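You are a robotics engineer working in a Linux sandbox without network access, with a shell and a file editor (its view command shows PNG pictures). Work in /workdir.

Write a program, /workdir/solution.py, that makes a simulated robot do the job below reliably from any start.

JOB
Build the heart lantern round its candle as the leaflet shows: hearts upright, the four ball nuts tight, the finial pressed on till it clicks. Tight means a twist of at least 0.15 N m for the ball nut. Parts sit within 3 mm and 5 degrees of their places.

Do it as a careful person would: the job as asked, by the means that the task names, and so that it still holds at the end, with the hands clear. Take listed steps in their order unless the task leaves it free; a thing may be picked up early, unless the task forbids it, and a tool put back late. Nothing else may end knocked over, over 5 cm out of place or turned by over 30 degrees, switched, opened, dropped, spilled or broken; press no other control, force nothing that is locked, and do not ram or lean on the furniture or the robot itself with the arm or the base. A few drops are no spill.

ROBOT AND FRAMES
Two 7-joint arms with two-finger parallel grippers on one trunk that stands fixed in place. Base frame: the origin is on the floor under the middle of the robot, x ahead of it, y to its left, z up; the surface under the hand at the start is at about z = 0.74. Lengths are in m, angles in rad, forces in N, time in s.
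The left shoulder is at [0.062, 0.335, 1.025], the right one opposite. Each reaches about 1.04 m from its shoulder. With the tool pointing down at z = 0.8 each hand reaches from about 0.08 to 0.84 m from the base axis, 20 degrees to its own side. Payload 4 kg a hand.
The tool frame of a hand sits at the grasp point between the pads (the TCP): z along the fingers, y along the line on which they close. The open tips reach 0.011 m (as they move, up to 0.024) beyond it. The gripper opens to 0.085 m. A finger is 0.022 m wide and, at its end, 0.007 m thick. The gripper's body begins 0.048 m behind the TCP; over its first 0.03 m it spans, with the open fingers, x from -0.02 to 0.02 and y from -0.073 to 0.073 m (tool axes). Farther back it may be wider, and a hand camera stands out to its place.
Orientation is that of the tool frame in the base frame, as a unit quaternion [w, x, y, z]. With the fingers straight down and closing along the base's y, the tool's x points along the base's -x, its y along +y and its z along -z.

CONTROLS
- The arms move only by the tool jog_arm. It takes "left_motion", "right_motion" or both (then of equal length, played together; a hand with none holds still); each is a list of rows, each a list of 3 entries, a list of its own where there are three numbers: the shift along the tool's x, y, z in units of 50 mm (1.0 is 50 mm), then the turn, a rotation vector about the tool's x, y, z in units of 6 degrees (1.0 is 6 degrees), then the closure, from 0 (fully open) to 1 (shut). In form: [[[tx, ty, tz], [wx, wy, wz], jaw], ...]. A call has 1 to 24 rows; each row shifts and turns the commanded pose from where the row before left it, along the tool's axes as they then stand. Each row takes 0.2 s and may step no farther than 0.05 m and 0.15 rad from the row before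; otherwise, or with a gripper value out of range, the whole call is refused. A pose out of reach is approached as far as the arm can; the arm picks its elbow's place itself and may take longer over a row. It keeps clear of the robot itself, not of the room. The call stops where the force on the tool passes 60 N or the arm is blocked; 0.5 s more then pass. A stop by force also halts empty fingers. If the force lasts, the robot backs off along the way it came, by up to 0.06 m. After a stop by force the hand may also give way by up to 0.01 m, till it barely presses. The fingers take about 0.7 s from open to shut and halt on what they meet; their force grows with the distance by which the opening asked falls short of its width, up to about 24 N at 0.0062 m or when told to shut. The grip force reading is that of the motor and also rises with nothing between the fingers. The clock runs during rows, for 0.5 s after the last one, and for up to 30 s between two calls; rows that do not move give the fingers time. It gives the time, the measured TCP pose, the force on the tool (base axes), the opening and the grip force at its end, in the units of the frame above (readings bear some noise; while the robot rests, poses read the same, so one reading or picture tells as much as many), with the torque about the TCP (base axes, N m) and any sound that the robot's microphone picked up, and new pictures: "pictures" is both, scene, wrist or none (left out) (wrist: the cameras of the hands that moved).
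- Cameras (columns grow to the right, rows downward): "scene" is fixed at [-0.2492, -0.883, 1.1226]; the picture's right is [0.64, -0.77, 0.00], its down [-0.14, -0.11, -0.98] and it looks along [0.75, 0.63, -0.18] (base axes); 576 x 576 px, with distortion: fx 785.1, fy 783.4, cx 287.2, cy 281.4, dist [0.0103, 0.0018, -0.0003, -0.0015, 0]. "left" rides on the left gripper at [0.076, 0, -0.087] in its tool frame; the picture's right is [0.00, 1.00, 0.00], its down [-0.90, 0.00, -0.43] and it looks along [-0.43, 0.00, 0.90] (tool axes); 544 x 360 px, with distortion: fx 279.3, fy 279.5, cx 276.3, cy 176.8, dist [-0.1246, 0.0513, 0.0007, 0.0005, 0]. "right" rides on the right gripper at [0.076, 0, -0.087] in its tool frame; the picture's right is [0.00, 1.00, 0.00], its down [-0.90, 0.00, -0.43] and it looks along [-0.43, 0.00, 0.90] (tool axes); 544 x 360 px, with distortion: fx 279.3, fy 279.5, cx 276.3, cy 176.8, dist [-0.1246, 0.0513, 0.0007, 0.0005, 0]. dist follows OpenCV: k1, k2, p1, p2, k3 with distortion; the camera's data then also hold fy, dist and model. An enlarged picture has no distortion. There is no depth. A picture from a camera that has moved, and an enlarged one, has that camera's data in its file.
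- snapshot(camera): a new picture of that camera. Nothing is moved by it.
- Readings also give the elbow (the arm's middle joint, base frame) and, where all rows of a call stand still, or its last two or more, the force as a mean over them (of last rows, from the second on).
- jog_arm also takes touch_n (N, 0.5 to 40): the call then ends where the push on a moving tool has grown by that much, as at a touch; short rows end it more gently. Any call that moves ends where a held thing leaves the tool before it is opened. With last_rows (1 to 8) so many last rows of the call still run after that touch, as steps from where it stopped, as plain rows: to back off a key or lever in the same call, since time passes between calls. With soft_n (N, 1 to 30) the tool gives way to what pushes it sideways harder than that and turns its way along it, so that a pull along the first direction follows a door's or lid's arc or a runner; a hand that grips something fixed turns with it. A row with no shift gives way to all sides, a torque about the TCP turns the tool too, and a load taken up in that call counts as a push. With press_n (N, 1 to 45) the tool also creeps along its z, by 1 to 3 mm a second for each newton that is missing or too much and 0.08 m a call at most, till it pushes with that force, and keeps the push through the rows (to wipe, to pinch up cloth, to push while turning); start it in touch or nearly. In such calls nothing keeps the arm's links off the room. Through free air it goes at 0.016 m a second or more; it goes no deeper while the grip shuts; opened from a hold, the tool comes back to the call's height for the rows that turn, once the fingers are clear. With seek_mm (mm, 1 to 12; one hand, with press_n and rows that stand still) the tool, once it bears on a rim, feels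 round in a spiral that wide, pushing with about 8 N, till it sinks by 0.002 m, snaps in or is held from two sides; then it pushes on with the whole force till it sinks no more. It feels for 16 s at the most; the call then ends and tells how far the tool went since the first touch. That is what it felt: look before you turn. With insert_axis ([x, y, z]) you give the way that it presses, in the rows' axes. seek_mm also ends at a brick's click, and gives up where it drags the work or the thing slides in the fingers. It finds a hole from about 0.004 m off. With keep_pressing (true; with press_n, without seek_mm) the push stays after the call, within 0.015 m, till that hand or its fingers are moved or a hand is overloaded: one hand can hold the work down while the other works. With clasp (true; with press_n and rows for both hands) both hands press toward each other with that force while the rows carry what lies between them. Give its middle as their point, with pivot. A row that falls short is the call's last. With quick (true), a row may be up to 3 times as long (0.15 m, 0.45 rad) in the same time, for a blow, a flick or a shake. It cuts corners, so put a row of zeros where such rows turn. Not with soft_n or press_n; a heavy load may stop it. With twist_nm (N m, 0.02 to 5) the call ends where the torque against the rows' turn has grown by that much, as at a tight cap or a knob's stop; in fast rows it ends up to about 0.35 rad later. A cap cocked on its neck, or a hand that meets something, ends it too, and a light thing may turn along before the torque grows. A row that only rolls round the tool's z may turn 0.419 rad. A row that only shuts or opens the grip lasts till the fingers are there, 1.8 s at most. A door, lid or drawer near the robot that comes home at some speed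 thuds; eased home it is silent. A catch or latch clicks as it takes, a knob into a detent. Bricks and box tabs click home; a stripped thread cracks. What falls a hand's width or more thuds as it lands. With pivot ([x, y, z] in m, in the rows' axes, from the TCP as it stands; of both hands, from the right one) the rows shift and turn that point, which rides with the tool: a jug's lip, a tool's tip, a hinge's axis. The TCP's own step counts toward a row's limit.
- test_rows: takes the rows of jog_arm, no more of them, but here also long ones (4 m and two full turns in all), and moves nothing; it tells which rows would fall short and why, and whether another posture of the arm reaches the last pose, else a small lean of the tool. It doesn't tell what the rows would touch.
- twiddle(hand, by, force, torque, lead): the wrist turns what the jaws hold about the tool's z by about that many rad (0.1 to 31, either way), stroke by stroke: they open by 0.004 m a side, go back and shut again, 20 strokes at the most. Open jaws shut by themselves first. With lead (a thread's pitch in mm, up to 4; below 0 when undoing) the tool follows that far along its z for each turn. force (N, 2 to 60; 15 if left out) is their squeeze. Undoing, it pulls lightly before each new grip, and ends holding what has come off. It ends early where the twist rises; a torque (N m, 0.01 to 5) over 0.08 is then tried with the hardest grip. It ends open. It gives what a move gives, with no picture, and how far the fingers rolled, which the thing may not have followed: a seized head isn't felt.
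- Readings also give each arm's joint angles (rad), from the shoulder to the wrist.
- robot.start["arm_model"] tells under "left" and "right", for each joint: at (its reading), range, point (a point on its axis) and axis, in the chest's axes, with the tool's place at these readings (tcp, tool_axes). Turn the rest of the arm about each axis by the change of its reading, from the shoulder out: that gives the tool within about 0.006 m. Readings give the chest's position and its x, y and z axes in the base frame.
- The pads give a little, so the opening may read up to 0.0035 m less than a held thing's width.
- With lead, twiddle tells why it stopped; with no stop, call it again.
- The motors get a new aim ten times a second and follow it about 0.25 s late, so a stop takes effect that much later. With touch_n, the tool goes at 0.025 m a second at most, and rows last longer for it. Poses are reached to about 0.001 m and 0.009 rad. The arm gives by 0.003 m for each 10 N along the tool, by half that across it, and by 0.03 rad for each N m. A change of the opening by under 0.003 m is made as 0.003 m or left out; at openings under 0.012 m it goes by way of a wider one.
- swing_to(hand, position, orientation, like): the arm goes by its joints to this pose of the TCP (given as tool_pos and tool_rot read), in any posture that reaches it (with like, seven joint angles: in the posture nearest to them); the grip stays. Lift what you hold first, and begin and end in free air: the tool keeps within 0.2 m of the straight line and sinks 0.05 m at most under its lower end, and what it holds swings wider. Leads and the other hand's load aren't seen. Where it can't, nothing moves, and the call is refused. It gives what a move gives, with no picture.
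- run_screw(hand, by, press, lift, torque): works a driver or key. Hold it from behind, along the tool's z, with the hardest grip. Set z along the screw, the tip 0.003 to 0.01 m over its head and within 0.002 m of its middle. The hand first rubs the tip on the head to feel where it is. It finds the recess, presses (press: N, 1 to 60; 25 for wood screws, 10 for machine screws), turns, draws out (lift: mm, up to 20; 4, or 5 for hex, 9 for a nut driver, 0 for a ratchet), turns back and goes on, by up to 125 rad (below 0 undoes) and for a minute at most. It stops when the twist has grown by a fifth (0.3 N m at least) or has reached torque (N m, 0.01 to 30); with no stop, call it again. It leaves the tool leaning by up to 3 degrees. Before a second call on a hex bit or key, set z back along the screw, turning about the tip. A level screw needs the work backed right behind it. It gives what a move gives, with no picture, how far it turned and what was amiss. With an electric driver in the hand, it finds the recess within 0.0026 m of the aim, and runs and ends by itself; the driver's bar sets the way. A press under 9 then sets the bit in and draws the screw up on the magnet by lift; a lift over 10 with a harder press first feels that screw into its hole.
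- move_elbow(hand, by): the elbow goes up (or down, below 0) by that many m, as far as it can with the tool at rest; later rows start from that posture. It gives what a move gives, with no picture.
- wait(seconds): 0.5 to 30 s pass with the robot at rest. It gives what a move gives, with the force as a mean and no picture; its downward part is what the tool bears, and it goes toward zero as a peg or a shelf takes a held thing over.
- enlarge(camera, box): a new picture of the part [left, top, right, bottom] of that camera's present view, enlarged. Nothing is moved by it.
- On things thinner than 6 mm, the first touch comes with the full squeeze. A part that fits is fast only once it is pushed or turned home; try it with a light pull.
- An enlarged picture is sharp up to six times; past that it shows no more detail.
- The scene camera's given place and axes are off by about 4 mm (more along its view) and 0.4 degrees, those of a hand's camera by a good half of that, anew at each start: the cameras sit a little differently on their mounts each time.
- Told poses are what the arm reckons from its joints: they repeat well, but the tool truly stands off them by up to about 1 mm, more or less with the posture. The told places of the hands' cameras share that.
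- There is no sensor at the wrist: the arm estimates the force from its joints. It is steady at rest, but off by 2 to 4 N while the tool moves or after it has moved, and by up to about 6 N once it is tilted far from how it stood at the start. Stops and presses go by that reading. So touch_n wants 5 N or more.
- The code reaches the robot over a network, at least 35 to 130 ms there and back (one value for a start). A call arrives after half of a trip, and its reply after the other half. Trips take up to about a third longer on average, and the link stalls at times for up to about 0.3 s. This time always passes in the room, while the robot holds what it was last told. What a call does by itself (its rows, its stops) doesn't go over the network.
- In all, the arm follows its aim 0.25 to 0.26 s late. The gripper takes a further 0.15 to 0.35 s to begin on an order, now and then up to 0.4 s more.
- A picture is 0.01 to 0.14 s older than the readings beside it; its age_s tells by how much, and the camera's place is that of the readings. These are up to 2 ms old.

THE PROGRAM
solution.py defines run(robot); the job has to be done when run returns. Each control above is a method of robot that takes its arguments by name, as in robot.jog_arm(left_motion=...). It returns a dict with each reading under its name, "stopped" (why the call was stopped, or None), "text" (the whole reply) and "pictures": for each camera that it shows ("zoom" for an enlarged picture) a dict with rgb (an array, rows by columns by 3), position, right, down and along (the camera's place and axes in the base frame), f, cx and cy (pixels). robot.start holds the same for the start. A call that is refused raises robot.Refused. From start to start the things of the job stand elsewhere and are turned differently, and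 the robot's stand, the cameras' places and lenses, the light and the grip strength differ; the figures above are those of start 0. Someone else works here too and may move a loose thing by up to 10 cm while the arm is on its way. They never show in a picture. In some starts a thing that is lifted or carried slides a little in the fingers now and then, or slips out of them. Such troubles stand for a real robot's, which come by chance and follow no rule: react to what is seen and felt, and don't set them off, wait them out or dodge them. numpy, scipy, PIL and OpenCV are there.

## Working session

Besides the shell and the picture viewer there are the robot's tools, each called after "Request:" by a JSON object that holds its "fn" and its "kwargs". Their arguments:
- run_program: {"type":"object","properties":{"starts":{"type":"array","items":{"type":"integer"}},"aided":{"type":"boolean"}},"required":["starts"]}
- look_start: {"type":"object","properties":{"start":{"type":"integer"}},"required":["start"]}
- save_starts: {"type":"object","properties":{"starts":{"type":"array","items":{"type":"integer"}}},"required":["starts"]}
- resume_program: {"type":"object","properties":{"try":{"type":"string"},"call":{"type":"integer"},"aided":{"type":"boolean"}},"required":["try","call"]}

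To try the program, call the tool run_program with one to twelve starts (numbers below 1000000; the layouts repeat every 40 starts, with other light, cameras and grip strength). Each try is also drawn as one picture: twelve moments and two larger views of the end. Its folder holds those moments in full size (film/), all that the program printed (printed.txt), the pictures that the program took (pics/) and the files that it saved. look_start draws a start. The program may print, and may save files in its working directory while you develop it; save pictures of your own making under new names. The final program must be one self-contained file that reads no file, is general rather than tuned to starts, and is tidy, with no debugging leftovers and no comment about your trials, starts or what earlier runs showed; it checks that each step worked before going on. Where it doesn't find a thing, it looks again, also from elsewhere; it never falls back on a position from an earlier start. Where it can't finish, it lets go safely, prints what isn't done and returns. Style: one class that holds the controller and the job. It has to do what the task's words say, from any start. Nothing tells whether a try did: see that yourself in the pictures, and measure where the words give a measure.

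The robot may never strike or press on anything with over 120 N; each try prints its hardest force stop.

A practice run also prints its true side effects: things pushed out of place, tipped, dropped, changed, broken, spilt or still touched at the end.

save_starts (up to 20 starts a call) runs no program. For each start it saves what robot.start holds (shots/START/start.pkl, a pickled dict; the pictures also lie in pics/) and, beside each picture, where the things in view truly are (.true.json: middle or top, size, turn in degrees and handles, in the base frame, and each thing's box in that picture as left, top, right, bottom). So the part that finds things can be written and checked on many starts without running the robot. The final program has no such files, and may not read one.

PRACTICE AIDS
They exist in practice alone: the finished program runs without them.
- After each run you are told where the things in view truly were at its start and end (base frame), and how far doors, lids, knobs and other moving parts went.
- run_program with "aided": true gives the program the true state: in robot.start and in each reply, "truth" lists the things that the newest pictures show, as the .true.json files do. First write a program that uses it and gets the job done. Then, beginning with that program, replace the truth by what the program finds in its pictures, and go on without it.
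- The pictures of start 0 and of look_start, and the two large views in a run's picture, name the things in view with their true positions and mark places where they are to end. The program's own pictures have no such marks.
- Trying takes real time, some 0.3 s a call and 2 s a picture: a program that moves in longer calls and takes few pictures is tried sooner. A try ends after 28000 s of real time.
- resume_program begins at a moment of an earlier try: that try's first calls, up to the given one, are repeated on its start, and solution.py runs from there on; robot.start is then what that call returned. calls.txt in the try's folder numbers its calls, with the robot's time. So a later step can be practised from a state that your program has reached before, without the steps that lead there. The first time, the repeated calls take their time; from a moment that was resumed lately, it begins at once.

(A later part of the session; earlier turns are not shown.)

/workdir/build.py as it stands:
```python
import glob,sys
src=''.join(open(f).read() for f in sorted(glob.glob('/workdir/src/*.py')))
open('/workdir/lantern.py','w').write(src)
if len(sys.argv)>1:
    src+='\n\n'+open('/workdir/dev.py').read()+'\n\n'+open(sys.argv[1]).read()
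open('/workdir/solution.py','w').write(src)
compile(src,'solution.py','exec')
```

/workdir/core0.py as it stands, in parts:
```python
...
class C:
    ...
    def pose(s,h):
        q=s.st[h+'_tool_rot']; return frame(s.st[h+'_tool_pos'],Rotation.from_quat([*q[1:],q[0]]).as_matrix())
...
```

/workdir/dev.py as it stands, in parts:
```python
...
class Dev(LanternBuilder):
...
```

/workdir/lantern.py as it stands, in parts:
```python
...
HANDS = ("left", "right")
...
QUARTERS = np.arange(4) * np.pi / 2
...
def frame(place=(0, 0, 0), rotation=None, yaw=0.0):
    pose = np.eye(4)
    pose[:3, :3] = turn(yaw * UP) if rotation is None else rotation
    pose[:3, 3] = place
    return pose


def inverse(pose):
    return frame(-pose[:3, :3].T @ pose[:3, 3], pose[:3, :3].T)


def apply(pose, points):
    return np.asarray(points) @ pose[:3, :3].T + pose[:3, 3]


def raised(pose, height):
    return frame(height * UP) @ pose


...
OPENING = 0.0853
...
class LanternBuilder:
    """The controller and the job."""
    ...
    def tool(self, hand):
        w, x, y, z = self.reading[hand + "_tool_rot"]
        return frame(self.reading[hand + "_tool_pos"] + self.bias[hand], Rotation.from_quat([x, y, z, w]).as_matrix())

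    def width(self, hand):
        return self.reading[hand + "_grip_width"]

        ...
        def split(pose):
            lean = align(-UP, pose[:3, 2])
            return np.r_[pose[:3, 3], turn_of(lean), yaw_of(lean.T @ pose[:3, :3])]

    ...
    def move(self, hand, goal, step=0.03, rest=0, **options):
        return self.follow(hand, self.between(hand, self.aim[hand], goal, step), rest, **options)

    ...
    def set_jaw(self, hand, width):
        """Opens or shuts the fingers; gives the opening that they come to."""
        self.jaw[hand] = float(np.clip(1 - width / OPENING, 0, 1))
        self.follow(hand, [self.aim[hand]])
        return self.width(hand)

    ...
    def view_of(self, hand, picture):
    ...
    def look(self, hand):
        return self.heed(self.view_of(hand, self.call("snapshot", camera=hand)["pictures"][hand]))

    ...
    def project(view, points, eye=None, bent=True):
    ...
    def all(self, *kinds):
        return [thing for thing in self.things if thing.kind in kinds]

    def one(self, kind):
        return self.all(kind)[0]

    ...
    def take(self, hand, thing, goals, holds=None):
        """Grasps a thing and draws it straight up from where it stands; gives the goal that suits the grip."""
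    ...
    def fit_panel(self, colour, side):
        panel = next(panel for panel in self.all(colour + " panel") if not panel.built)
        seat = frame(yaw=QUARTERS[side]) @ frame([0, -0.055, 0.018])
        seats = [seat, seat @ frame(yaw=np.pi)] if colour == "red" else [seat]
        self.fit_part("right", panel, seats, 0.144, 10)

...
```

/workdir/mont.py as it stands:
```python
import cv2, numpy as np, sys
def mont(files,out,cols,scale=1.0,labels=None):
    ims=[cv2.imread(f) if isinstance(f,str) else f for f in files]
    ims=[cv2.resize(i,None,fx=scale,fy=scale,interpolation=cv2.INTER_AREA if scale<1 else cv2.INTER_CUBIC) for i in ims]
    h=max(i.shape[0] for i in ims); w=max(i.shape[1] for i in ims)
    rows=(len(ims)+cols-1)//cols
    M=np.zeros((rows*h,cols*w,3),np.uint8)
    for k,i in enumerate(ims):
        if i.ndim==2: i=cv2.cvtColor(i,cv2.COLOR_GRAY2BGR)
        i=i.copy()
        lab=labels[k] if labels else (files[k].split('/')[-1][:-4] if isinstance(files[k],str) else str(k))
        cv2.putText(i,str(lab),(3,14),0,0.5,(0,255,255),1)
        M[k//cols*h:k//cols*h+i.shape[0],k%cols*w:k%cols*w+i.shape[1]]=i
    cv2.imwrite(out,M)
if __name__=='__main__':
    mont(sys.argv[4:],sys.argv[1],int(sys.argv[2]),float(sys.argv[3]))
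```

```bash
cd /workdir && grep -v "locate" runs/028_start18/log.txt | awk '/CKPT post_4/{f=1} f{print} /TROUBLE/{if(f)exit}' | cut -c1-190
```

```text
== CKPT post_4 call 187 t 286.8 real 657
  #188 t289 l  (444.2,52.9,1080.1) y89.7 t0.1 F [0.3, -1.3, -0.1] Mz -0.01 w34.5 q0.1,-2.2   
  #189 t292 l  (449.1,385.8,1080.1) y0.2 t0.0 F [0.1, -3.0, 1.7] Mz 0.17 w34.5 q0.1,0.2   
  #190 t296 r  (610.3,-348.0,1080.3) y83.1 t0.2 F [-0.6, 1.2, 0.0] Mz 0.03 w22.3 q0.0,1.5   
  #191 t298 r  (610.8,-348.3,917.9) y83.5 t0.2 F [-1.5, 1.2, -0.3] Mz 0.12 w22.3 q0.0,1.5   
  fit28 spot #192 (613.0,-348.0,743.0) y-96.6 t0.0 d [ 0.  -0.1  0. ] q0.94
  #193 t299 r  (613.3,-347.7,900.0) y83.5 t0.2 F [-0.1, 0.5, -0.7] Mz 0.08 w22.3 q0.0,1.5   
  #194 t301 r  (613.4,-347.8,857.8) y83.5 t0.2 F [-1.1, 1.0, 0.4] Mz 0.05 w22.3 q0.0,1.5 {'touch_n': 8.0}  
  #195 t303 r  (613.2,-347.8,858.1) y83.5 t0.1 F [-1.6, 1.3, 0.7] Mz 0.01 w4.1 q0.0,1.5   
  #196 t304 r  (613.4,-347.2,888.4) y83.5 t0.2 F [-1.0, 0.6, -1.4] Mz -0.08 w4.1 q0.0,1.5   
  #197 t306 r  (612.3,-348.1,1049.0) y83.5 t0.2 F [-0.4, 0.2, -0.5] Mz 0.0 w4.1 q-0.0,1.5   
  #198 t309 r  (552.2,-1.1,1049.0) y89.7 t0.5 F [-0.4, -0.2, 0.4] Mz -0.08 w4.1 q-0.1,1.0   
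  #199 t310 r  (552.2,-1.3,1029.3) y89.7 t0.4 F [-0.2, -0.3, -0.5] Mz 0.08 w4.1 q-0.1,1.0   
  fit29 spot #200 (502.2,-0.2,740.0) y-0.7 t0.0 d [0.  0.2 0. ] q0.98
  fit30 inspect #201 (553.3,-2.4,912.5) y-90.2 t0.3 d [ 0.2 -0.6 -0.4] q1.00
  #202 t312 r  (557.3,1.2,1022.9) y89.7 t0.4 F [-1.6, -0.3, -0.7] Mz 0.07 w4.1 q-0.1,1.0   
  #203 t318 r  (557.7,1.2,902.5) y89.7 t0.3 F [-1.2, 1.3, 1.3] Mz 0.08 w4.1 q-0.0,1.0 {'touch_n': 10}  
  #204 t320 r  (558.7,1.6,877.3) y89.6 t0.4 F [-0.7, 2.3, 1.2] Mz -0.04 w4.1 q-0.1,1.0 {'touch_n': 10} STOP 7: touch 
  #205 t321 r  (558.4,0.6,877.5) y89.6 t0.4 F [-0.4, 1.7, 0.3] Mz -0.07 w22.0 q-0.1,1.0   
  #206 t322 r  (557.7,0.7,927.5) y89.6 t0.4 F [-0.8, 0.0, -1.1] Mz -0.05 w22.0 q-0.1,1.0   
== CKPT red_panel_1 call 206 t 322.4 real 757
  #207 t324 r  (557.7,0.4,948.1) y89.6 t0.4 F [-0.6, -0.4, -2.2] Mz -0.03 w22.0 q-0.1,1.0   
  #208 t326 r  (684.5,-226.7,948.2) y83.4 t0.1 F [-1.8, 0.8, -0.3] Mz 0.02 w22.0 q-0.0,1.3   
  #209 t327 r  (684.5,-226.7,918.4) y83.4 t0.3 F [-1.2, 1.0, -0.5] Mz 0.02 w22.0 q-0.0,1.3   
  fit31 spot #210 (683.2,-227.9,743.0) y-96.7 t0.0 d [ 0.4 -0.5  0. ] q1.00
  #211 t328 r  (682.9,-227.0,900.1) y83.4 t0.2 F [-0.6, 1.0, -0.5] Mz -0.04 w22.0 q-0.1,1.3   
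  #212 t331 r  (683.2,-227.9,858.0) y83.4 t0.2 F [-1.2, 0.5, 0.0] Mz 0.11 w22.0 q-0.0,1.3 {'touch_n': 8.0}  
  #213 t332 r  (683.2,-227.9,858.0) y83.4 t0.2 F [-1.3, 0.6, -0.2] Mz 0.1 w4.1 q-0.0,1.3   
  #214 t334 r  (682.8,-228.0,888.2) y83.4 t0.2 F [-1.6, 1.4, -2.3] Mz 0.02 w4.1 q-0.0,1.3   
  #215 t336 r  (682.5,-228.4,1050.2) y83.4 t0.2 F [-1.1, 1.6, -0.4] Mz -0.12 w4.1 q-0.0,1.3   
  #216 t338 r  (446.4,0.1,1049.4) y89.4 t0.6 F [-0.7, 0.3, -0.7] Mz -0.03 w4.1 q-0.1,0.8   
  #217 t339 r  (446.9,0.1,1029.3) y89.4 t0.5 F [-0.6, 0.4, -1.1] Mz 0.06 w4.1 q-0.1,0.8   
  fit32 spot #218 (505.7,-8.2,740.0) y2.4 t0.0 d [-0.   0.3  0. ] q0.05
  TROUBLE #218 the base isn't where it was | attempt>fit_panel>fit_part>insert>spot
```

```bash
cd /workdir && ls runs/028_start0/pics | grep scene.png | head -3; ls runs/028_start18/pics | grep scene.png | head -5; ls runs/028_start15/pics | grep scene.png | head -3; a=$(ls runs/028_start0/pics/*scene.png | sort -V | sed -n 2p); b=$(ls runs/028_start18/pics/*scene.png | sort -V| sed -n 3p); c=$(ls runs/028_start15/pics/*scene.png | sort -V| sed -n 2p); python3 mont.py v/a.png 3 1 $a $b $c runs/028_start0/fit040_spot.jpg runs/028_start18/fit032_spot.jpg
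```

```text
000_scene.png
309_scene.png
381_scene.png
000_scene.png
185_scene.png
255_scene.png
277_scene.png
350_scene.png
000_scene.png
263_scene.png
337_scene.png
```

View /workdir/v/a.png

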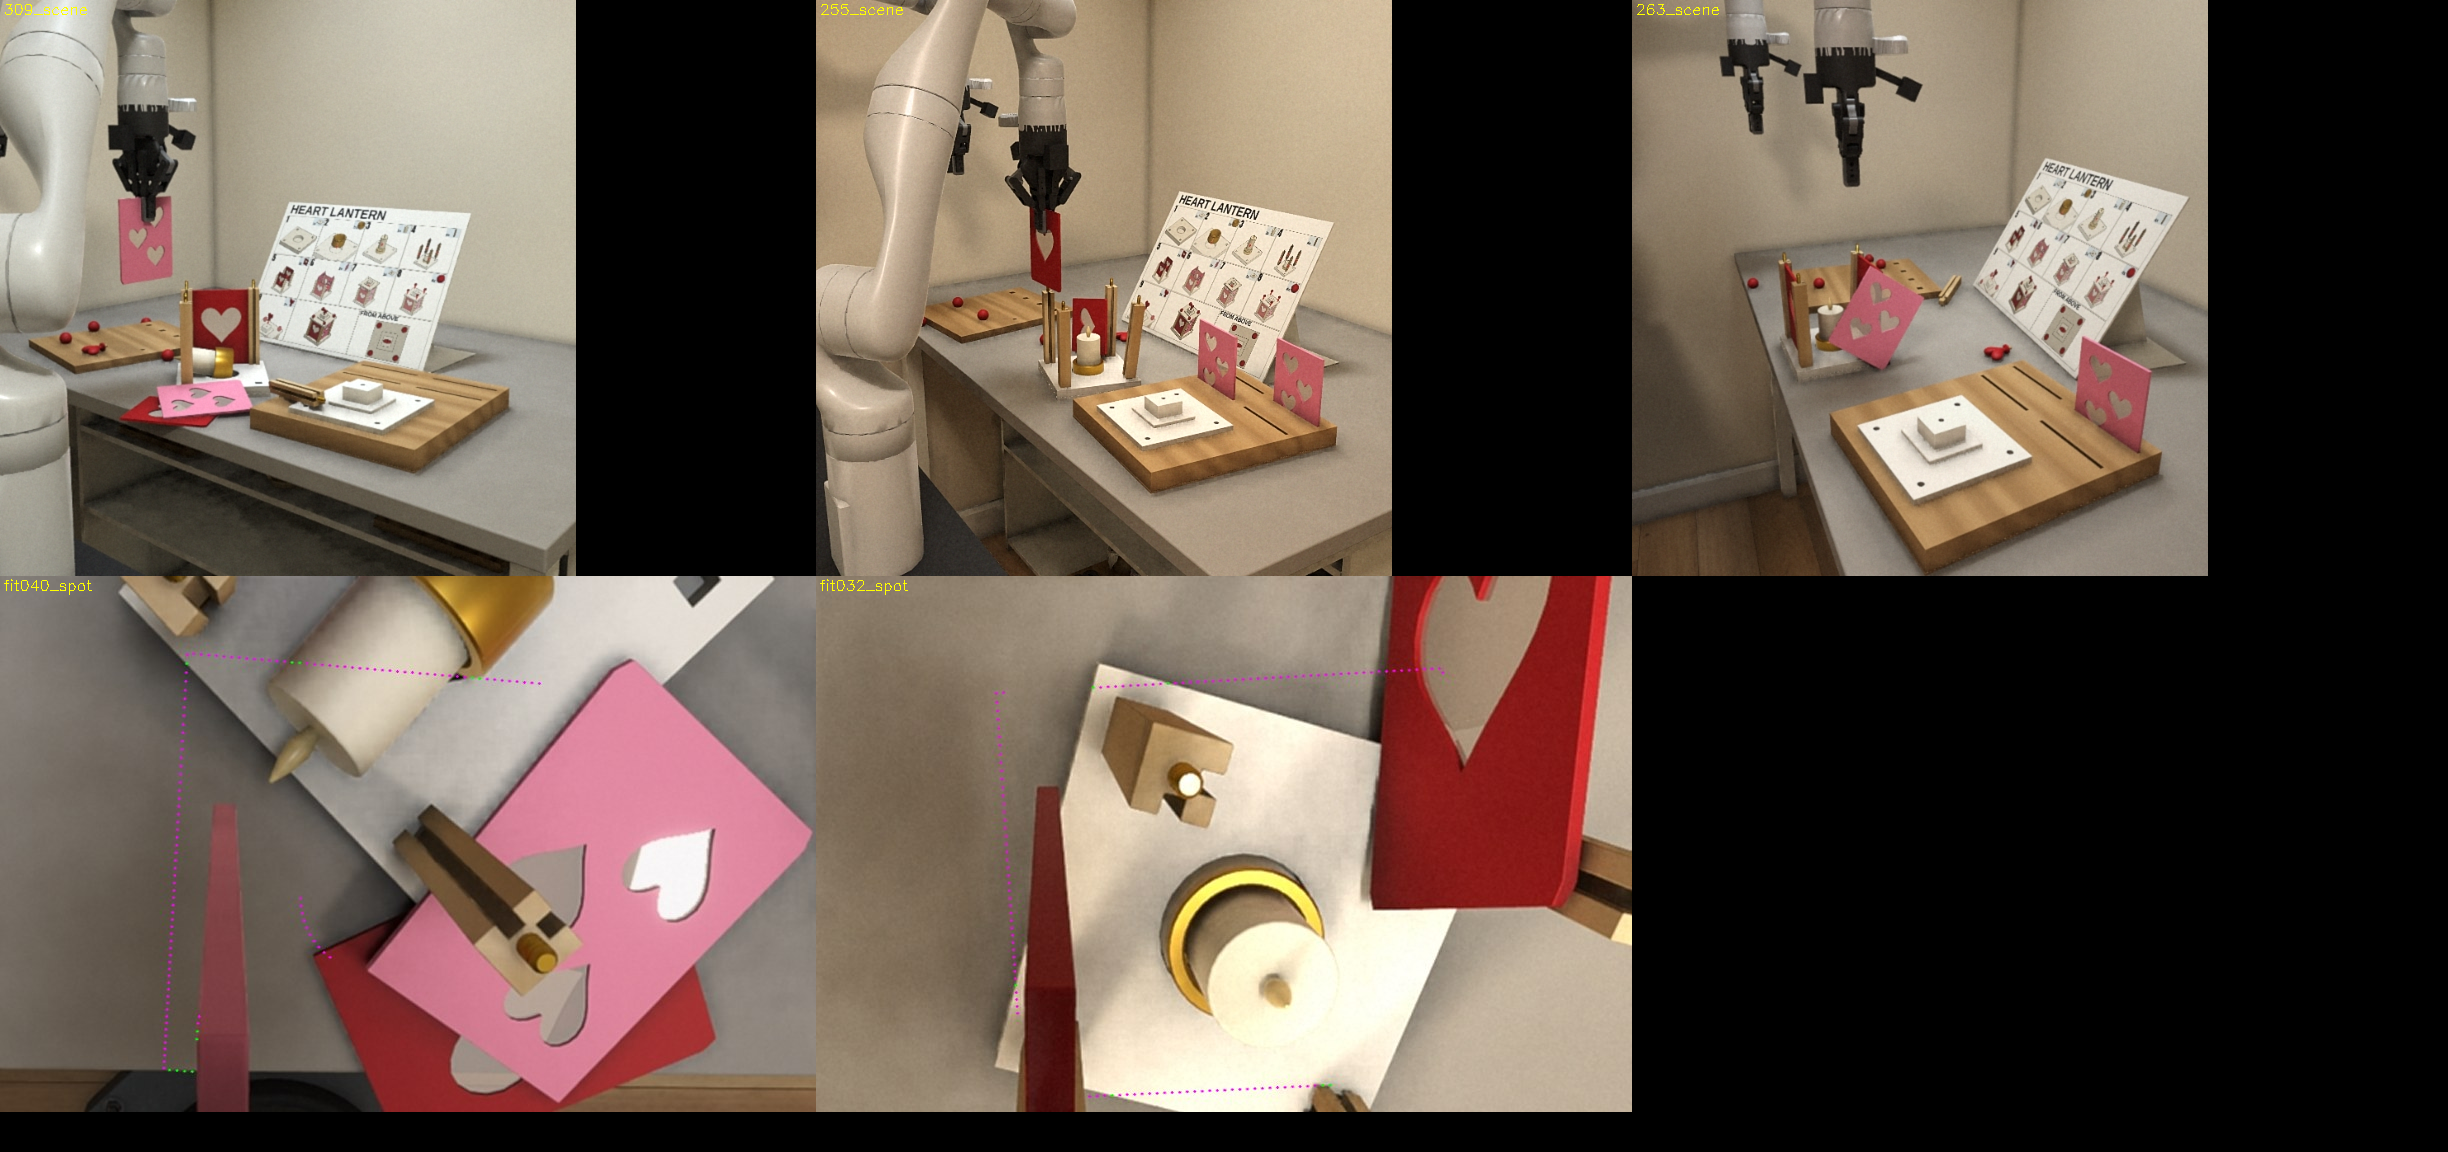

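```bash
cd /workdir && for k in 0 5 10 11 12 14 15 16 17 18; do echo "== $k"; grep -E "inspect|r  .*'touch_n': 10" runs/028_start$k/log.txt | awk '/inspect/{l=$0;next} {n=$0} /STOP|./{ if(l!=""){printf "\n%s ||", substr(l,3,70); l=""}; split($0,a," "); printf " %s %s F%s%s%s %s", a[1],a[4],a[8],a[9],a[10], (index($0,"STOP")?"S":"") }' | cut -c1-210 | grep -v "^$" | head -4; echo; done; grep -v "locate" runs/028_start15/log.txt | awk '/CKPT post_4/{f=1} f{print} /TROUBLE/{if(f)exit}' | cut -c1-150 | tail -42
```

```text
== 0
fit30 inspect #209 (581.0,-0.0,912.3) y89.9 t0.3 d [-0.1 -0.3 -1.2] q0 || #211 (581.2,3.1,900.0) F[1.1,-1.5,-2.2]  #212 (581.9,2.6,872.1) F[-2.3,-2.7,6.0] 
fit35 inspect #231 (470.8,-0.1,914.3) y-90.0 t0.3 d [-0.1 -0.1 -0.7] q || #233 (471.2,0.2,905.0) F[-2.1,-2.7,-1.9]  #234 (471.0,-0.0,873.7) F[-0.9,-3.3,7.0] 
fit38 inspect #250 (525.6,-53.5,913.7) y-0.5 t0.2 d [-0.3  0.1 -0.3] q || #252 (526.8,-56.0,899.6) F[-0.2,-2.8,-1.5]  #253 (526.4,-56.5,866.1) F[-1.8,-3.7,2.9] 

== 5
fit28 inspect #189 (544.5,-1.5,913.2) y89.9 t0.1 d [ 0.3 -0.6 -0.7] q1 || #191 (544.3,2.6,902.2) F[-1.2,0.4,1.0]  #192 (545.3,2.7,873.4) F[-3.0,-2.1,10.1] 
fit31 inspect #207 (433.9,0.4,912.0) y-90.0 t0.1 d [-0.2 -0.1 -1. ] q1 || #209 (434.9,1.9,900.9) F[-2.0,-0.9,1.8]  #210 (435.3,1.8,872.6) F[-1.0,0.1,2.4] S
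fit34 inspect #226 (490.8,-53.1,914.1) y0.1 t0.1 d [ 0.1  0.6 -0. ] q0 || #228 (489.2,-52.7,900.5) F[-0.9,-1.3,1.2]  #229 (489.8,-52.6,873.1) F[0.0,-1.5,0.9] S
fit38 inspect #246 (490.6,57.0,920.1) y-179.8 t0.5 d [ 0.9 -0.1  3.7]  || #248 (488.4,56.2,906.4) F[-0.3,0.0,1.1]  #249 (488.5,56.1,872.6) F[-1.3,-1.3,4.3] 

== 10
fit29 inspect #204 (584.0,0.1,911.9) y89.5 t0.1 d [-0.2 -0.2  0. ] q1. || #206 (584.5,0.3,901.6) F[0.2,1.9,-0.7]  #207 (585.4,-0.2,872.9) F[-2.7,1.0,7.7] 
fit34 inspect #226 (473.5,0.1,914.8) y-90.9 t0.2 d [-0.   0.1  0.9] q1 || #228 (473.8,2.0,904.4) F[-0.2,0.0,-1.7]  #229 (474.2,1.6,873.7) F[0.5,0.4,6.6] 
fit38 inspect #248 (529.3,-55.4,913.7) y-1.2 t0.1 d [-0.3 -0.1  0.2] q || #250 (528.7,-54.6,900.7) F[0.0,0.5,-1.4]  #251 (528.6,-55.2,872.4) F[0.4,0.4,1.1] S

== 11
fit31 inspect #198 (586.4,-1.6,911.0) y89.9 t0.2 d [-0.3 -0.4 -1.2] q1 || #200 (583.6,2.0,902.1) F[-0.9,-0.3,1.9]  #201 (584.3,1.7,873.0) F[-0.5,-1.5,9.5] 
fit34 inspect #218 (473.8,-1.9,913.8) y89.7 t0.3 d [ 1.5 -0.6 -1. ] q1 || #220 (473.9,-0.1,902.3) F[1.2,-1.9,1.7]  #221 (474.7,0.3,873.7) F[0.2,-2.1,1.6] S
fit37 inspect #237 (525.5,-57.2,912.2) y0.1 t0.2 d [-0.3 -0.3  1.2] q1 || #239 (530.5,-55.5,901.7) F[0.1,-0.3,1.1]  #240 (531.3,-54.9,872.9) F[-0.9,-1.6,1.9] S
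fit41 inspect #257 (526.9,55.3,912.3) y179.8 t0.3 d [-0.3  0.3  2.2] q || #259 (529.3,54.8,905.0) F[-0.1,-2.4,1.5]  #260 (528.8,55.4,874.3) F[-0.7,-1.9,8.2] 

== 12
fit31 inspect #204 (546.3,-11.1,908.1) y90.0 t0.5 d [-0.2 -1.   1. ] q || #206 (546.8,-7.2,907.0) F[-1.5,0.2,0.4]  #207 (547.1,-7.3,872.9) F[0.7,0.3,0.7] 
fit35 inspect #224 (436.5,-12.7,905.0) y-89.9 t0.4 d [-0.2 -0.4  1.2]  || #226 (436.0,-6.9,912.3) F[-1.0,1.2,-0.6]  #227 (436.0,-7.4,877.8) F[0.1,-1.0,-0.9] 
fit38 inspect #244 (490.7,-65.9,913.2) y0.2 t0.4 d [-0.1  0.4  0.1] q0 || #246 (492.2,-65.7,901.6) F[-0.2,0.6,0.5]  #247 (492.1,-64.9,872.7) F[-0.9,-1.2,8.5] 
fit41 inspect #262 (488.5,43.4,914.0) y-179.4 t0.1 d [-0.4  0.1 -0.3]  || #264 (491.1,44.2,899.5) F[-0.3,0.0,0.8]  #265 (490.7,44.6,872.0) F[-1.8,-0.2,1.9] S

== 14
fit30 inspect #191 (582.5,-0.6,912.2) y89.9 t0.0 d [ 0.5 -0.5 -1.2] q0 || #193 (581.9,1.1,900.7) F[1.2,-0.3,0.1]  #194 (582.0,1.2,871.9) F[1.6,-0.3,1.2] S
fit33 inspect #209 (470.6,-1.5,912.0) y-89.5 t0.3 d [-0.5 -0.6 -1.4] q || #211 (470.7,1.3,903.0) F[1.8,-0.4,0.2]  #212 (471.2,1.1,872.9) F[1.9,-0.6,9.4] 
fit36 inspect #227 (526.4,-54.8,913.2) y0.1 t0.1 d [-0.3  0.6 -1. ] q0 || #229 (525.5,-55.3,899.0) F[1.7,-0.9,1.4]  #230 (525.9,-56.0,871.6) F[0.1,-0.3,1.7] S
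fit39 inspect #245 (525.4,55.6,913.7) y-179.2 t0.1 d [-0.5  1.2  0.5]  || #247 (525.9,54.5,899.0) F[1.6,0.1,2.4]  #248 (526.0,55.0,872.4) F[0.5,-0.7,2.4] S

== 15
fit28 inspect #190 (550.2,-5.5,906.0) y90.2 t0.2 d [ 0.2 -0.7 -2.5] q0 || #192 (546.3,-3.0,907.6) F[-0.4,0.4,1.0]  #193 (546.4,-3.1,877.9) F[0.8,1.3,9.0] 
fit31 inspect #208 (436.5,-6.7,914.1) y-89.2 t0.3 d [-0.  -0.6 -1.8] q || #210 (436.7,-5.2,900.9) F[-1.3,1.5,2.0]  #211 (436.8,-5.1,872.8) F[1.4,1.0,2.4] S

== 16
fit29 inspect #178 (583.5,27.7,914.0) y-90.0 t0.2 d [-0.1 -0.1  0.1] q || #180 (582.6,29.4,899.0) F[2.6,0.0,1.7]  #181 (583.2,29.1,872.9) F[0.9,-0.3,1.0] S

== 17
fit29 inspect #203 (544.3,-1.5,913.3) y89.5 t0.2 d [-0.6 -0.2 -2.6] q0 || #205 (547.8,-0.4,902.0) F[0.3,-0.3,-0.3]  #206 (548.4,-0.6,873.4) F[0.5,-1.5,-0.8] S
fit33 inspect #223 (437.3,-1.6,905.3) y-90.8 t0.4 d [ 0.  -0.9  0.5] q || #225 (438.2,4.7,910.8) F[-0.1,-0.4,-1.4]  #226 (438.7,4.0,875.8) F[0.1,-0.3,-0.9] 
fit36 inspect #241 (491.2,-55.8,913.9) y-1.1 t0.3 d [-0.3  0.3 -0.8] q || #243 (493.3,-56.7,898.5) F[0.5,-1.6,-0.5]  #244 (493.4,-56.4,871.6) F[0.9,-0.4,0.6] S
fit39 inspect #259 (493.0,53.3,911.2) y179.2 t0.0 d [ 0.1 -0.1  0.7] q || #261 (493.7,53.3,900.5) F[0.3,-0.1,-1.0]  #262 (493.7,53.2,872.9) F[0.8,-0.1,1.1] S

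== 18
fit30 inspect #201 (553.3,-2.4,912.5) y-90.2 t0.3 d [ 0.2 -0.6 -0.4] q || #203 (557.7,1.2,902.5) F[-1.2,1.3,1.3]  #204 (558.7,1.6,877.3) F[-0.7,2.3,1.2] S

  #186 t305 r  (549.1,-4.3,1047.2) y90.4 t0.1 F [-0.2, 1.5, 1.7] Mz 0.08 w4.0 q-0.2,0.9   
  #187 t306 r  (549.8,-4.5,1047.6) y90.3 t0.1 F [-0.3, 0.7, 0.7] Mz -0.02 w4.0 q-0.2,0.9   
  #188 t307 r  (549.8,-4.3,1027.7) y90.3 t0.1 F [-0.8, -0.9, 0.3] Mz -0.01 w4.0 q-0.2,0.9   
  fit27 spot #189 (491.3,-5.1,740.0) y0.6 t0.0 d [-0.4  0.3  0. ] q0.99
  fit28 inspect #190 (550.2,-5.5,906.0) y90.2 t0.2 d [ 0.2 -0.7 -2.5] q0.97
  #191 t309 r  (545.9,-2.6,1028.1) y90.3 t0.1 F [2.1, 0.6, 0.3] Mz -0.01 w4.0 q-0.2,0.9   
  #192 t314 r  (546.3,-3.0,907.6) y90.3 t0.2 F [-0.4, 0.4, 1.0] Mz 0.04 w4.0 q-0.2,0.9 {'touch_n': 10}  
  #193 t316 r  (546.4,-3.1,877.9) y90.3 t0.2 F [0.8, 1.3, 9.0] Mz 0.07 w4.0 q-0.2,0.9 {'touch_n': 10}  
  #194 t318 r  (546.3,-3.2,877.9) y90.3 t0.2 F [0.8, 2.4, 2.2] Mz 0.03 w22.0 q-0.2,0.9   
  #195 t320 r  (545.9,-3.0,922.5) y90.3 t0.0 F [-0.9, 0.6, -0.9] Mz -0.04 w22.0 q-0.2,0.9   
== CKPT red_panel_1 call 195 t 319.6 real 745
  #196 t321 r  (546.0,-3.0,942.8) y90.3 t0.2 F [-0.3, 0.2, -2.1] Mz -0.13 w22.0 q-0.2,0.9   
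  #197 t323 r  (716.0,-251.8,941.9) y96.2 t0.2 F [-1.2, 1.3, 0.3] Mz -0.06 w22.0 q-0.2,1.5   
  #198 t324 r  (715.7,-251.3,916.4) y96.2 t0.0 F [1.9, -1.7, -0.4] Mz -0.05 w22.0 q-0.2,1.5   
  fit29 spot #199 (714.7,-251.3,743.0) y-84.0 t0.0 d [-0.2 -0.4  0. ] q1.00
  #200 t326 r  (715.2,-251.7,899.5) y96.2 t0.0 F [0.1, 1.8, 1.5] Mz 0.01 w22.0 q-0.2,1.5   
  #201 t328 r  (714.7,-251.0,856.7) y96.2 t0.2 F [0.0, 0.2, 1.1] Mz -0.01 w22.0 q-0.2,1.5 {'touch_n': 8.0}  
  #202 t329 r  (714.7,-251.0,856.7) y96.2 t0.2 F [0.0, 0.2, 1.3] Mz -0.02 w4.0 q-0.2,1.5   
  #203 t331 r  (714.6,-251.4,888.0) y96.2 t0.2 F [0.3, 0.9, -1.7] Mz -0.1 w4.0 q-0.2,1.5   
  #204 t334 r  (715.7,-251.3,1045.5) y96.3 t3.5 F [0.8, 0.3, -0.2] Mz -0.03 w4.0 q-0.2,1.5   
  #205 t337 r  (437.4,-5.8,1047.1) y90.9 t0.3 F [-0.6, -0.2, -0.3] Mz -0.04 w4.0 q-0.3,0.8   
  #206 t338 r  (437.3,-5.7,1028.1) y90.9 t0.3 F [0.1, -0.2, 1.3] Mz -0.07 w4.0 q-0.3,0.8   
  fit30 spot #207 (491.3,-5.5,740.0) y0.6 t0.0 d [ 0.  -0.3  0. ] q0.99
  fit31 inspect #208 (436.5,-6.7,914.1) y-89.2 t0.3 d [-0.  -0.6 -1.8] q1.00
  #209 t340 r  (436.8,-5.6,1020.7) y90.9 t0.3 F [0.1, 1.0, 1.0] Mz -0.02 w4.0 q-0.3,0.8   
  #210 t346 r  (436.7,-5.2,900.9) y90.9 t0.3 F [-1.3, 1.5, 2.0] Mz 0.09 w4.0 q-0.3,0.7 {'touch_n': 10}  
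  #211 t348 r  (436.8,-5.1,872.8) y90.9 t0.3 F [1.4, 1.0, 2.4] Mz 0.13 w4.0 q-0.3,0.7 {'touch_n': 10} STOP 7: touch 
  #212 t350 r  (436.9,-5.1,872.8) y90.9 t0.3 F [1.6, 1.2, 1.9] Mz 0.13 w22.0 q-0.3,0.7   
  #213 t351 r  (437.3,-5.4,922.9) y90.9 t0.3 F [1.6, 0.1, 0.0] Mz -0.06 w22.0 q-0.3,0.7   
== CKPT red_panel_2 call 213 t 351.0 real 832
  #214 t352 r  (436.6,-5.2,943.3) y90.9 t0.3 F [1.3, 0.9, -1.0] Mz -0.02 w22.0 q-0.3,0.7   
  #215 t358 r  (660.0,-258.2,941.7) y-84.0 t0.2 F [0.2, 2.7, 0.8] Mz -0.04 w22.0 q0.5,-1.4   
  #216 t359 r  (659.8,-257.9,941.8) y-83.9 t0.2 F [0.2, 2.6, 0.8] Mz -0.03 w22.0 q0.5,-1.4   
  #217 t360 r  (658.9,-257.6,916.8) y-83.9 t0.2 F [-0.1, 1.3, 0.1] Mz 0.0 w22.0 q0.5,-1.4   
  fit32 spot #218 (660.0,-257.9,743.0) y-84.1 t0.0 d [-0.   0.3  0. ] q0.94
  #219 t361 r  (660.5,-258.0,898.9) y-84.4 t0.3 F [0.2, -0.5, 0.6] Mz -0.03 w22.0 q0.5,-1.4   
  #220 t363 r  (661.0,-258.1,857.7) y-84.4 t0.3 F [-0.4, 1.8, 0.0] Mz 0.05 w22.0 q0.4,-1.4 {'touch_n': 8.0}  
  #221 t365 r  (660.9,-258.1,857.7) y-84.3 t0.5 F [-0.7, 1.7, 0.0] Mz 0.08 w4.0 q0.4,-1.4   
  #222 t366 r  (660.5,-257.8,887.5) y-84.4 t0.5 F [2.3, 0.6, -3.2] Mz -0.07 w4.0 q0.4,-1.4   
  #223 t368 r  (660.9,-258.0,1048.1) y-84.4 t0.5 F [0.4, 0.3, 1.1] Mz -0.01 w4.0 q0.5,-1.4   
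  #224 t371 r  (513.1,-82.4,1048.1) y-9.4 t0.3 F [0.4, 0.9, -0.6] Mz -0.11 w0.0 q0.2,-0.6  STOP 11: the held thing left the tool {'heard': 'thud'}
  TROUBLE #224 the pink panel slipped from the fingers | carry>settle>travel>follow>check_hold
```

```bash
cd /workdir && python3 mont.py v/a.png 3 0.8 runs/028_start12/fit031_inspect.jpg runs/028_start12/fit035_inspect.jpg runs/028_start17/fit033_inspect.jpg runs/028_start18/fit030_inspect.jpg runs/028_start0/fit038_inspect.jpg runs/028_start15/fit028_inspect.jpg runs/028_start5/fit038_inspect.jpg runs/028_start0/fit030_inspect.jpg runs/028_start0/fit037_spot.jpg
```

```text
(no output)
```

View /workdir/v/a.png

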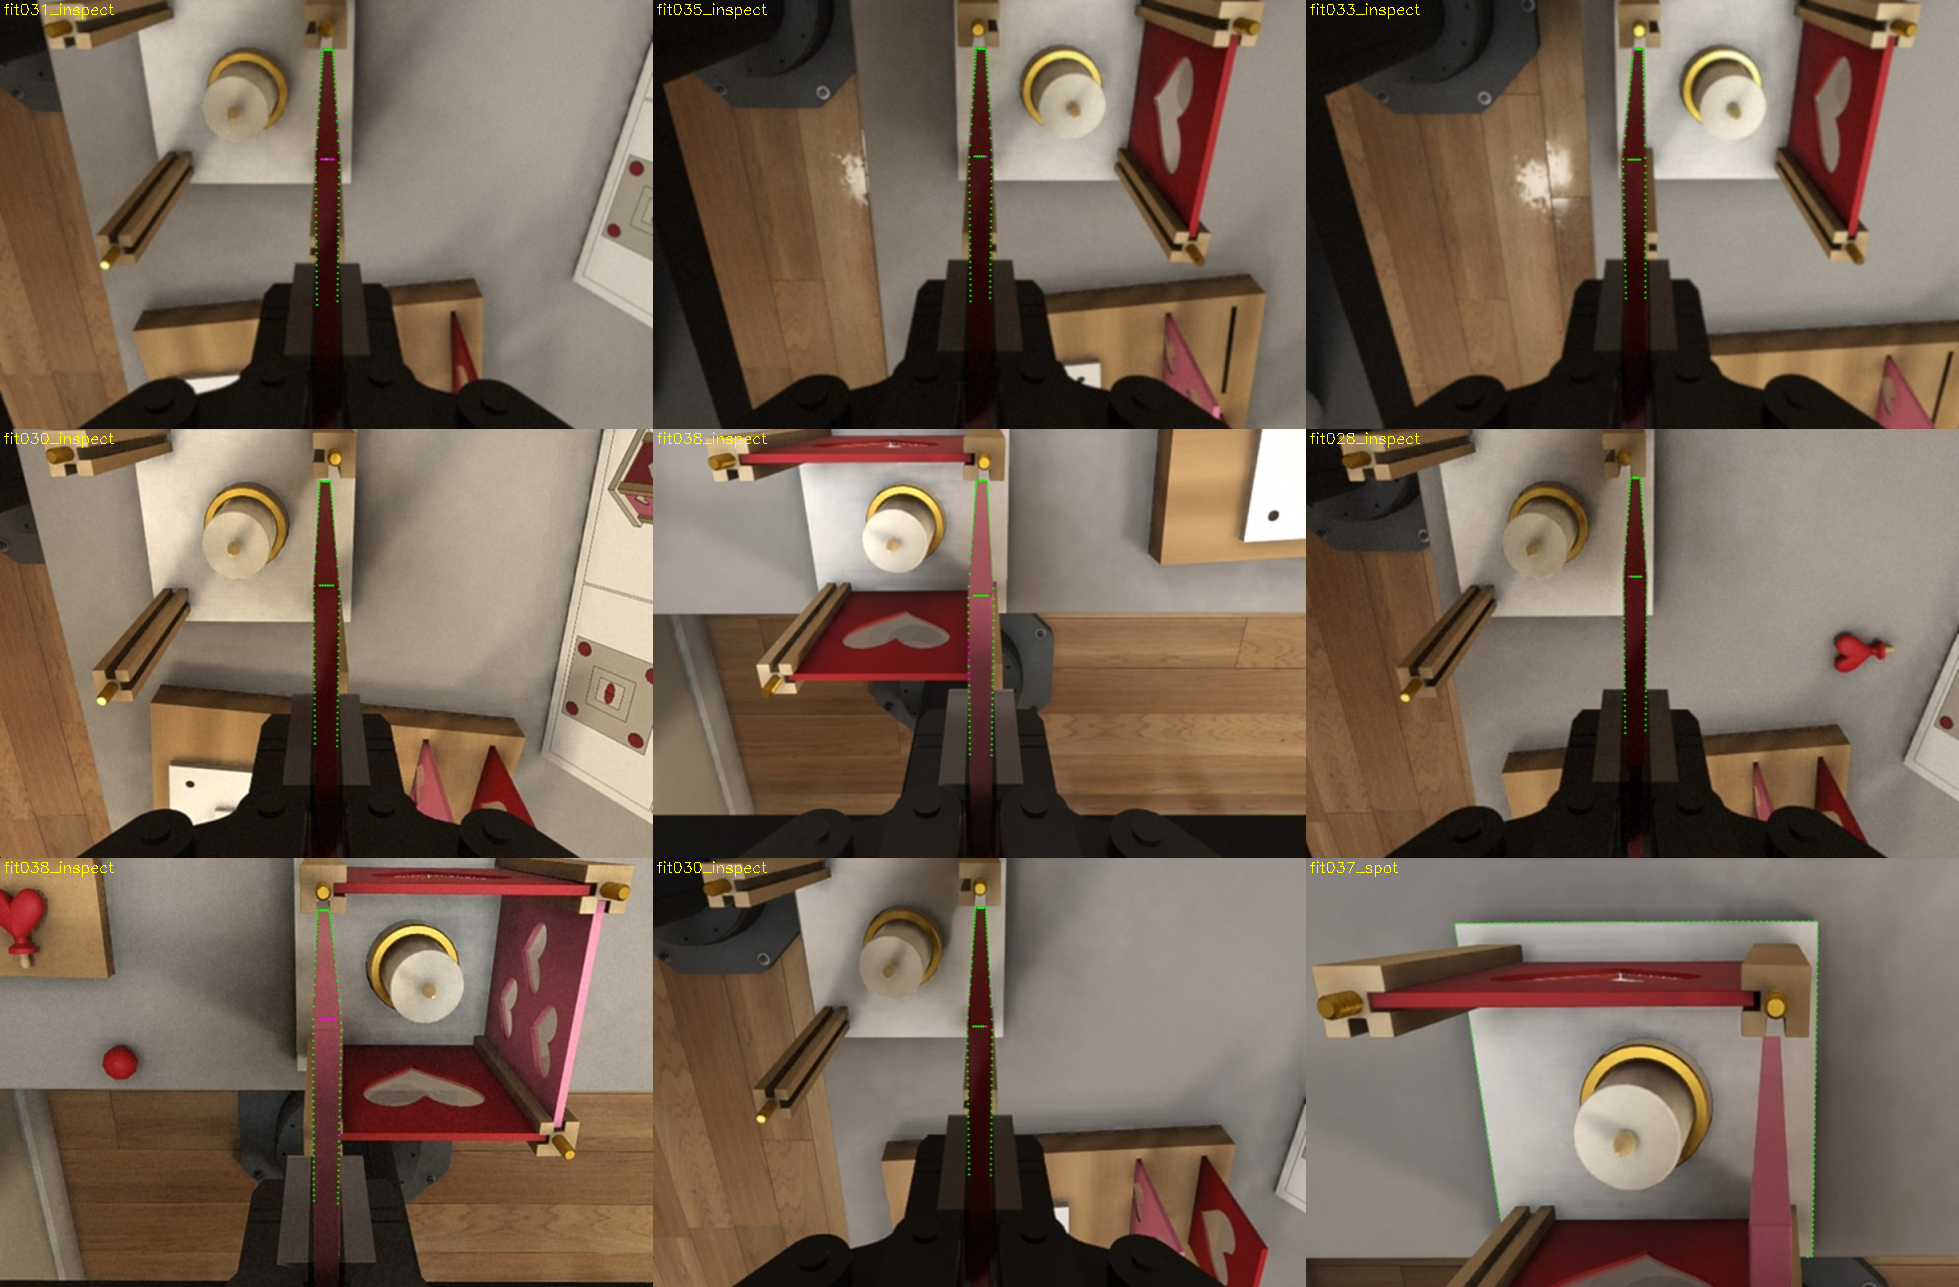

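```bash
cd /workdir && cat > x_d.py <<'E'
class W(Dev):
    watch=False
    def call(s,control,**a):
        r=Dev.call(s,control,**a)
        if s.watch and control=='jog_arm' and s.ncall>=201:
            z=s.robot.enlarge(camera='scene',box=s.box)
            T=[t for t in z.get('truth',[]) if np.hypot(t['centre'][0]-.5,t['centre'][1])<.15 and t['centre'][2]<.93 and any(k in t['name'] for k in('panel','post','base'))]
            print('     ',' '.join('%s(%.0f,%.0f,%.0f|%.0f)'%(t['name'].split()[-1][:3],*np.array(t['centre'])*1e3,t.get('tilt',0)) for t in T))
        return r
def run(robot):
    s=W(robot,'028_start18/post_4'); s.verbose=True
    v=LanternBuilder.view_of(s,'left',s.pics0['scene']); p=apply(s.one('base').pose,[0,0,.1]); u=s.project(v,p,v.told); r=.14*v.focus[0]/apply(inverse(v.told),p)[2]
    s.box=[int(np.clip(x,0,576)) for x in(u[0]-r,u[1]-r,u[0]+r,u[1]+r)]; s.watch=True
    s.fit_panel('red',1)
    t=s.all('red panel')[1]; s.take('right',t,[s.one('base').pose@frame(yaw=QUARTERS[3])@frame([0,-.055,.018])])
E
python3 build.py x_d.py
```

```text
(no output)
```

Request:
{"fn": "resume_program", "kwargs": {"try": "028_start18", "call": 187, "aided": true}}

```text
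start 18: the program ran to its end; ended at 336 s after 39 calls; force stops 0; side effects: lantern panel is still touched; picture: runs/029_start18/film.png
truly, at the start (base frame, m): lantern base middle [0.576, -0.009, 0.749], turned 96.0 degrees; corner post middle [0.617, 0.493, 0.821], turned -84.0 degrees; red heart panel middle [0.682, -0.228, 0.807], turned -97.0 degrees; corner post middle [0.623, 0.436, 0.821], turned -84.0 degrees; pink heart panel middle [0.667, -0.355, 0.807], turned -97.0 degrees; corner post middle [0.629, 0.378, 0.821], turned -84.0 degrees; red heart panel middle [0.612, -0.348, 0.807], turned -97.0 degrees; corner post middle [0.635, 0.32, 0.821], turned -84.0 degrees; pink heart panel middle [0.628, -0.221, 0.807], turned -97.0 degrees; gold candle cup middle [0.531, 0.397, 0.769], turned -84.0 degrees; battery pillar candle middle [0.401, 0.171, 0.784], turned 29.0 degrees; lantern roof middle [0.489, -0.269, 0.787], turned -97.0 degrees; ball nut middle [0.37, 0.417, 0.751], turned 128.0 degrees; ball nut middle [0.469, 0.458, 0.766], turned 168.0 degrees; ball nut middle [0.536, 0.177, 0.751], turned -47.0 degrees; ball nut middle [0.479, 0.344, 0.766], turned 177.0 degrees
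truly, at the end (base frame, m): lantern base middle [0.501, 0.0, 0.749], turned 89.0 degrees; corner post middle [0.447, 0.056, 0.824], turned 90.0 degrees; red heart panel middle [0.683, -0.228, 0.838], turned -97.0 degrees; corner post middle [0.557, 0.054, 0.824], turned -1.0 degrees; pink heart panel middle [0.667, -0.355, 0.807], turned -97.0 degrees; corner post middle [0.556, -0.056, 0.824], turned -91.0 degrees; red heart panel middle [0.557, 0.0, 0.822], turned -90.0 degrees; corner post middle [0.446, -0.054, 0.824], turned -180.0 degrees; pink heart panel middle [0.628, -0.221, 0.807], turned -97.0 degrees; gold candle cup middle [0.501, 0.0, 0.759], turned -175.0 degrees; battery pillar candle middle [0.502, 0.0, 0.793], turned 29.0 degrees; lantern roof middle [0.489, -0.269, 0.787], turned -97.0 degrees; ball nut middle [0.37, 0.417, 0.751], turned 128.0 degrees; ball nut middle [0.469, 0.458, 0.766], turned 168.0 degrees; ball nut middle [0.536, 0.177, 0.751], turned -47.0 degrees; ball nut middle [0.479, 0.344, 0.766], turned 177.0 degrees
.1 q-0.1,1.0   
      bas(501,0,749|0) pos(447,56,824|0) pos(557,54,824|0) pos(555,-56,824|0) pos(446,-54,824|0)
  #203 t318 r  (556.5,-0.1,902.7) y89.7 t0.3 F [-1.4, 0.4, 0.9] Mz 0.04 w4.1 q-0.1,1.0 {'touch_n': 10}  
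      bas(501,0,749|0) pos(447,56,824|0) pos(557,54,825|0) pos(556,-56,825|0) pan(557,0,851|0) pos(446,-54,824|0)
  #204 t320 r  (556.8,0.0,873.4) y89.7 t0.3 F [-2.0, 0.4, 9.3] Mz 0.09 w4.1 q-0.1,1.0 {'touch_n': 10}  
      bas(501,0,749|0) pos(447,56,824|0) pos(557,54,824|0) pos(556,-56,825|0) pan(557,0,822|0) pos(446,-54,824|0)
  #205 t322 r  (556.7,-0.1,873.4) y89.7 t0.3 F [-0.2, 1.6, 0.8] Mz 0.11 w22.0 q-0.1,1.0   
      bas(501,0,749|0) pos(447,56,824|0) pos(557,54,824|0) pos(556,-56,824|0) pan(557,0,822|0) pos(446,-54,824|0)
  #206 t323 r  (556.8,-0.4,917.5) y89.7 t0.3 F [0.2, -0.4, -2.2] Mz 0.02 w22.0 q-0.1,1.0   
      bas(501,0,749|0) pos(447,56,824|0) pos(557,54,824|0) pos(556,-56,824|0) pan(557,0,822|0) pos(446,-54,824|0)
  #207 t325 r  (556.7,-0.3,957.2) y89.7 t0.3 F [-0.2, 2.1, 0.3] Mz -0.04 w22.0 q-0.1,1.0   
      bas(501,0,749|0) pos(447,56,824|0) pos(557,54,824|0) pos(556,-56,824|0) pan(557,0,822|0) pos(446,-54,824|0)
  #208 t327 r  (683.5,-228.3,957.7) y83.4 t0.2 F [-0.5, 1.3, 0.1] Mz -0.11 w22.0 q-0.0,1.3   
      bas(501,0,749|0) pos(447,56,824|0) pos(557,54,824|0) pos(556,-56,824|0) pan(557,0,822|0) pos(446,-54,824|0)
  #209 t328 r  (683.2,-227.3,917.7) y83.4 t0.1 F [-0.5, 0.9, 0.0] Mz -0.01 w22.0 q-0.1,1.3   
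      bas(501,0,749|0) pos(447,56,824|0) pos(557,54,824|0) pos(556,-56,824|0) pan(557,0,822|0) pos(446,-54,824|0)
  fit31 spot #210 (683.2,-227.8,743.0) y-96.7 t0.0 d [0.2 0.1 0. ] q1.00
  #211 t330 r  (684.1,-227.7,899.0) y83.4 t0.3 F [-1.5, 0.5, 0.3] Mz -0.02 w22.0 q-0.1,1.3   
      bas(501,0,749|0) pos(447,56,824|0) pos(557,54,824|0) pos(556,-56,824|0) pan(557,0,822|0) pos(446,-54,824|0)
  #212 t332 r  (683.8,-227.1,856.6) y83.4 t0.2 F [-2.8, 0.3, 0.3] Mz 0.12 w22.0 q-0.0,1.3 {'touch_n': 8.0}  
      bas(501,0,749|0) pos(447,56,824|0) pos(557,54,824|0) pos(556,-56,824|0) pan(557,0,822|0) pos(446,-54,824|0)
  #213 t334 r  (683.6,-227.1,856.9) y83.2 t0.2 F [-3.4, 0.3, 0.9] Mz 0.09 w4.1 q-0.0,1.3   
      bas(501,0,749|0) pos(447,56,824|0) pos(557,54,824|0) pos(556,-56,824|0) pan(557,0,822|0) pos(446,-54,824|0)
  #214 t336 r  (683.5,-227.4,888.0) y83.4 t0.3 F [-1.5, 0.5, -1.0] Mz -0.2 w4.1 q-0.0,1.3   
      bas(501,0,749|0) pos(447,56,824|0) pos(557,54,824|0) pos(556,-56,824|0) pan(557,0,822|0) pos(446,-54,824|0)
```

```bash
cd /workdir && cat > x_d.py <<'E'
def run(robot):
    s=Dev(robot,'028_start18/post_4'); s.verbose=True; s.ncall=204
    s.reading.update({k:v for k,v in robot.start.items() if k!='pictures'}); s.aim={h:s.tool(h) for h in HANDS}; s.jaw['right']=1; s.jaw['left']=1-s.width('left')/OPENING
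    v=LanternBuilder.view_of(s,'left',s.pics0['scene']); p=apply(s.one('base').pose,[0,0,.09]); u=s.project(v,p,v.told); r=.12*v.focus[0]/apply(inverse(v.told),p)[2]
    box=[int(np.clip(x,0,576)) for x in(u[0]-r,u[1]-r,u[0]+r,u[1]+r)]
    def show():
        z=robot.enlarge(camera='scene',box=box)
        T=[t for t in z.get('truth',[]) if np.hypot(t['centre'][0]-.5,t['centre'][1])<.15 and t['centre'][2]<.93 and any(k in t['name'] for k in('panel','post','base'))]
        print('     ',' '.join('%s(%.0f,%.0f,%.0f|%.0f)'%(t['name'].split()[-1][:3],*np.array(t['centre'])*1e3,t.get('tilt',0)) for t in T))
    show(); s.look('right'); s.set_jaw('right',.022); show(); s.move('right',raised(s.aim['right'],.05),step=.013); show(); s.move('right',raised(s.aim['right'],.02)); show()
    for k in range(4): s.call('wait',seconds=3); show()
E
python3 build.py x_d.py
```

```text
(no output)
```

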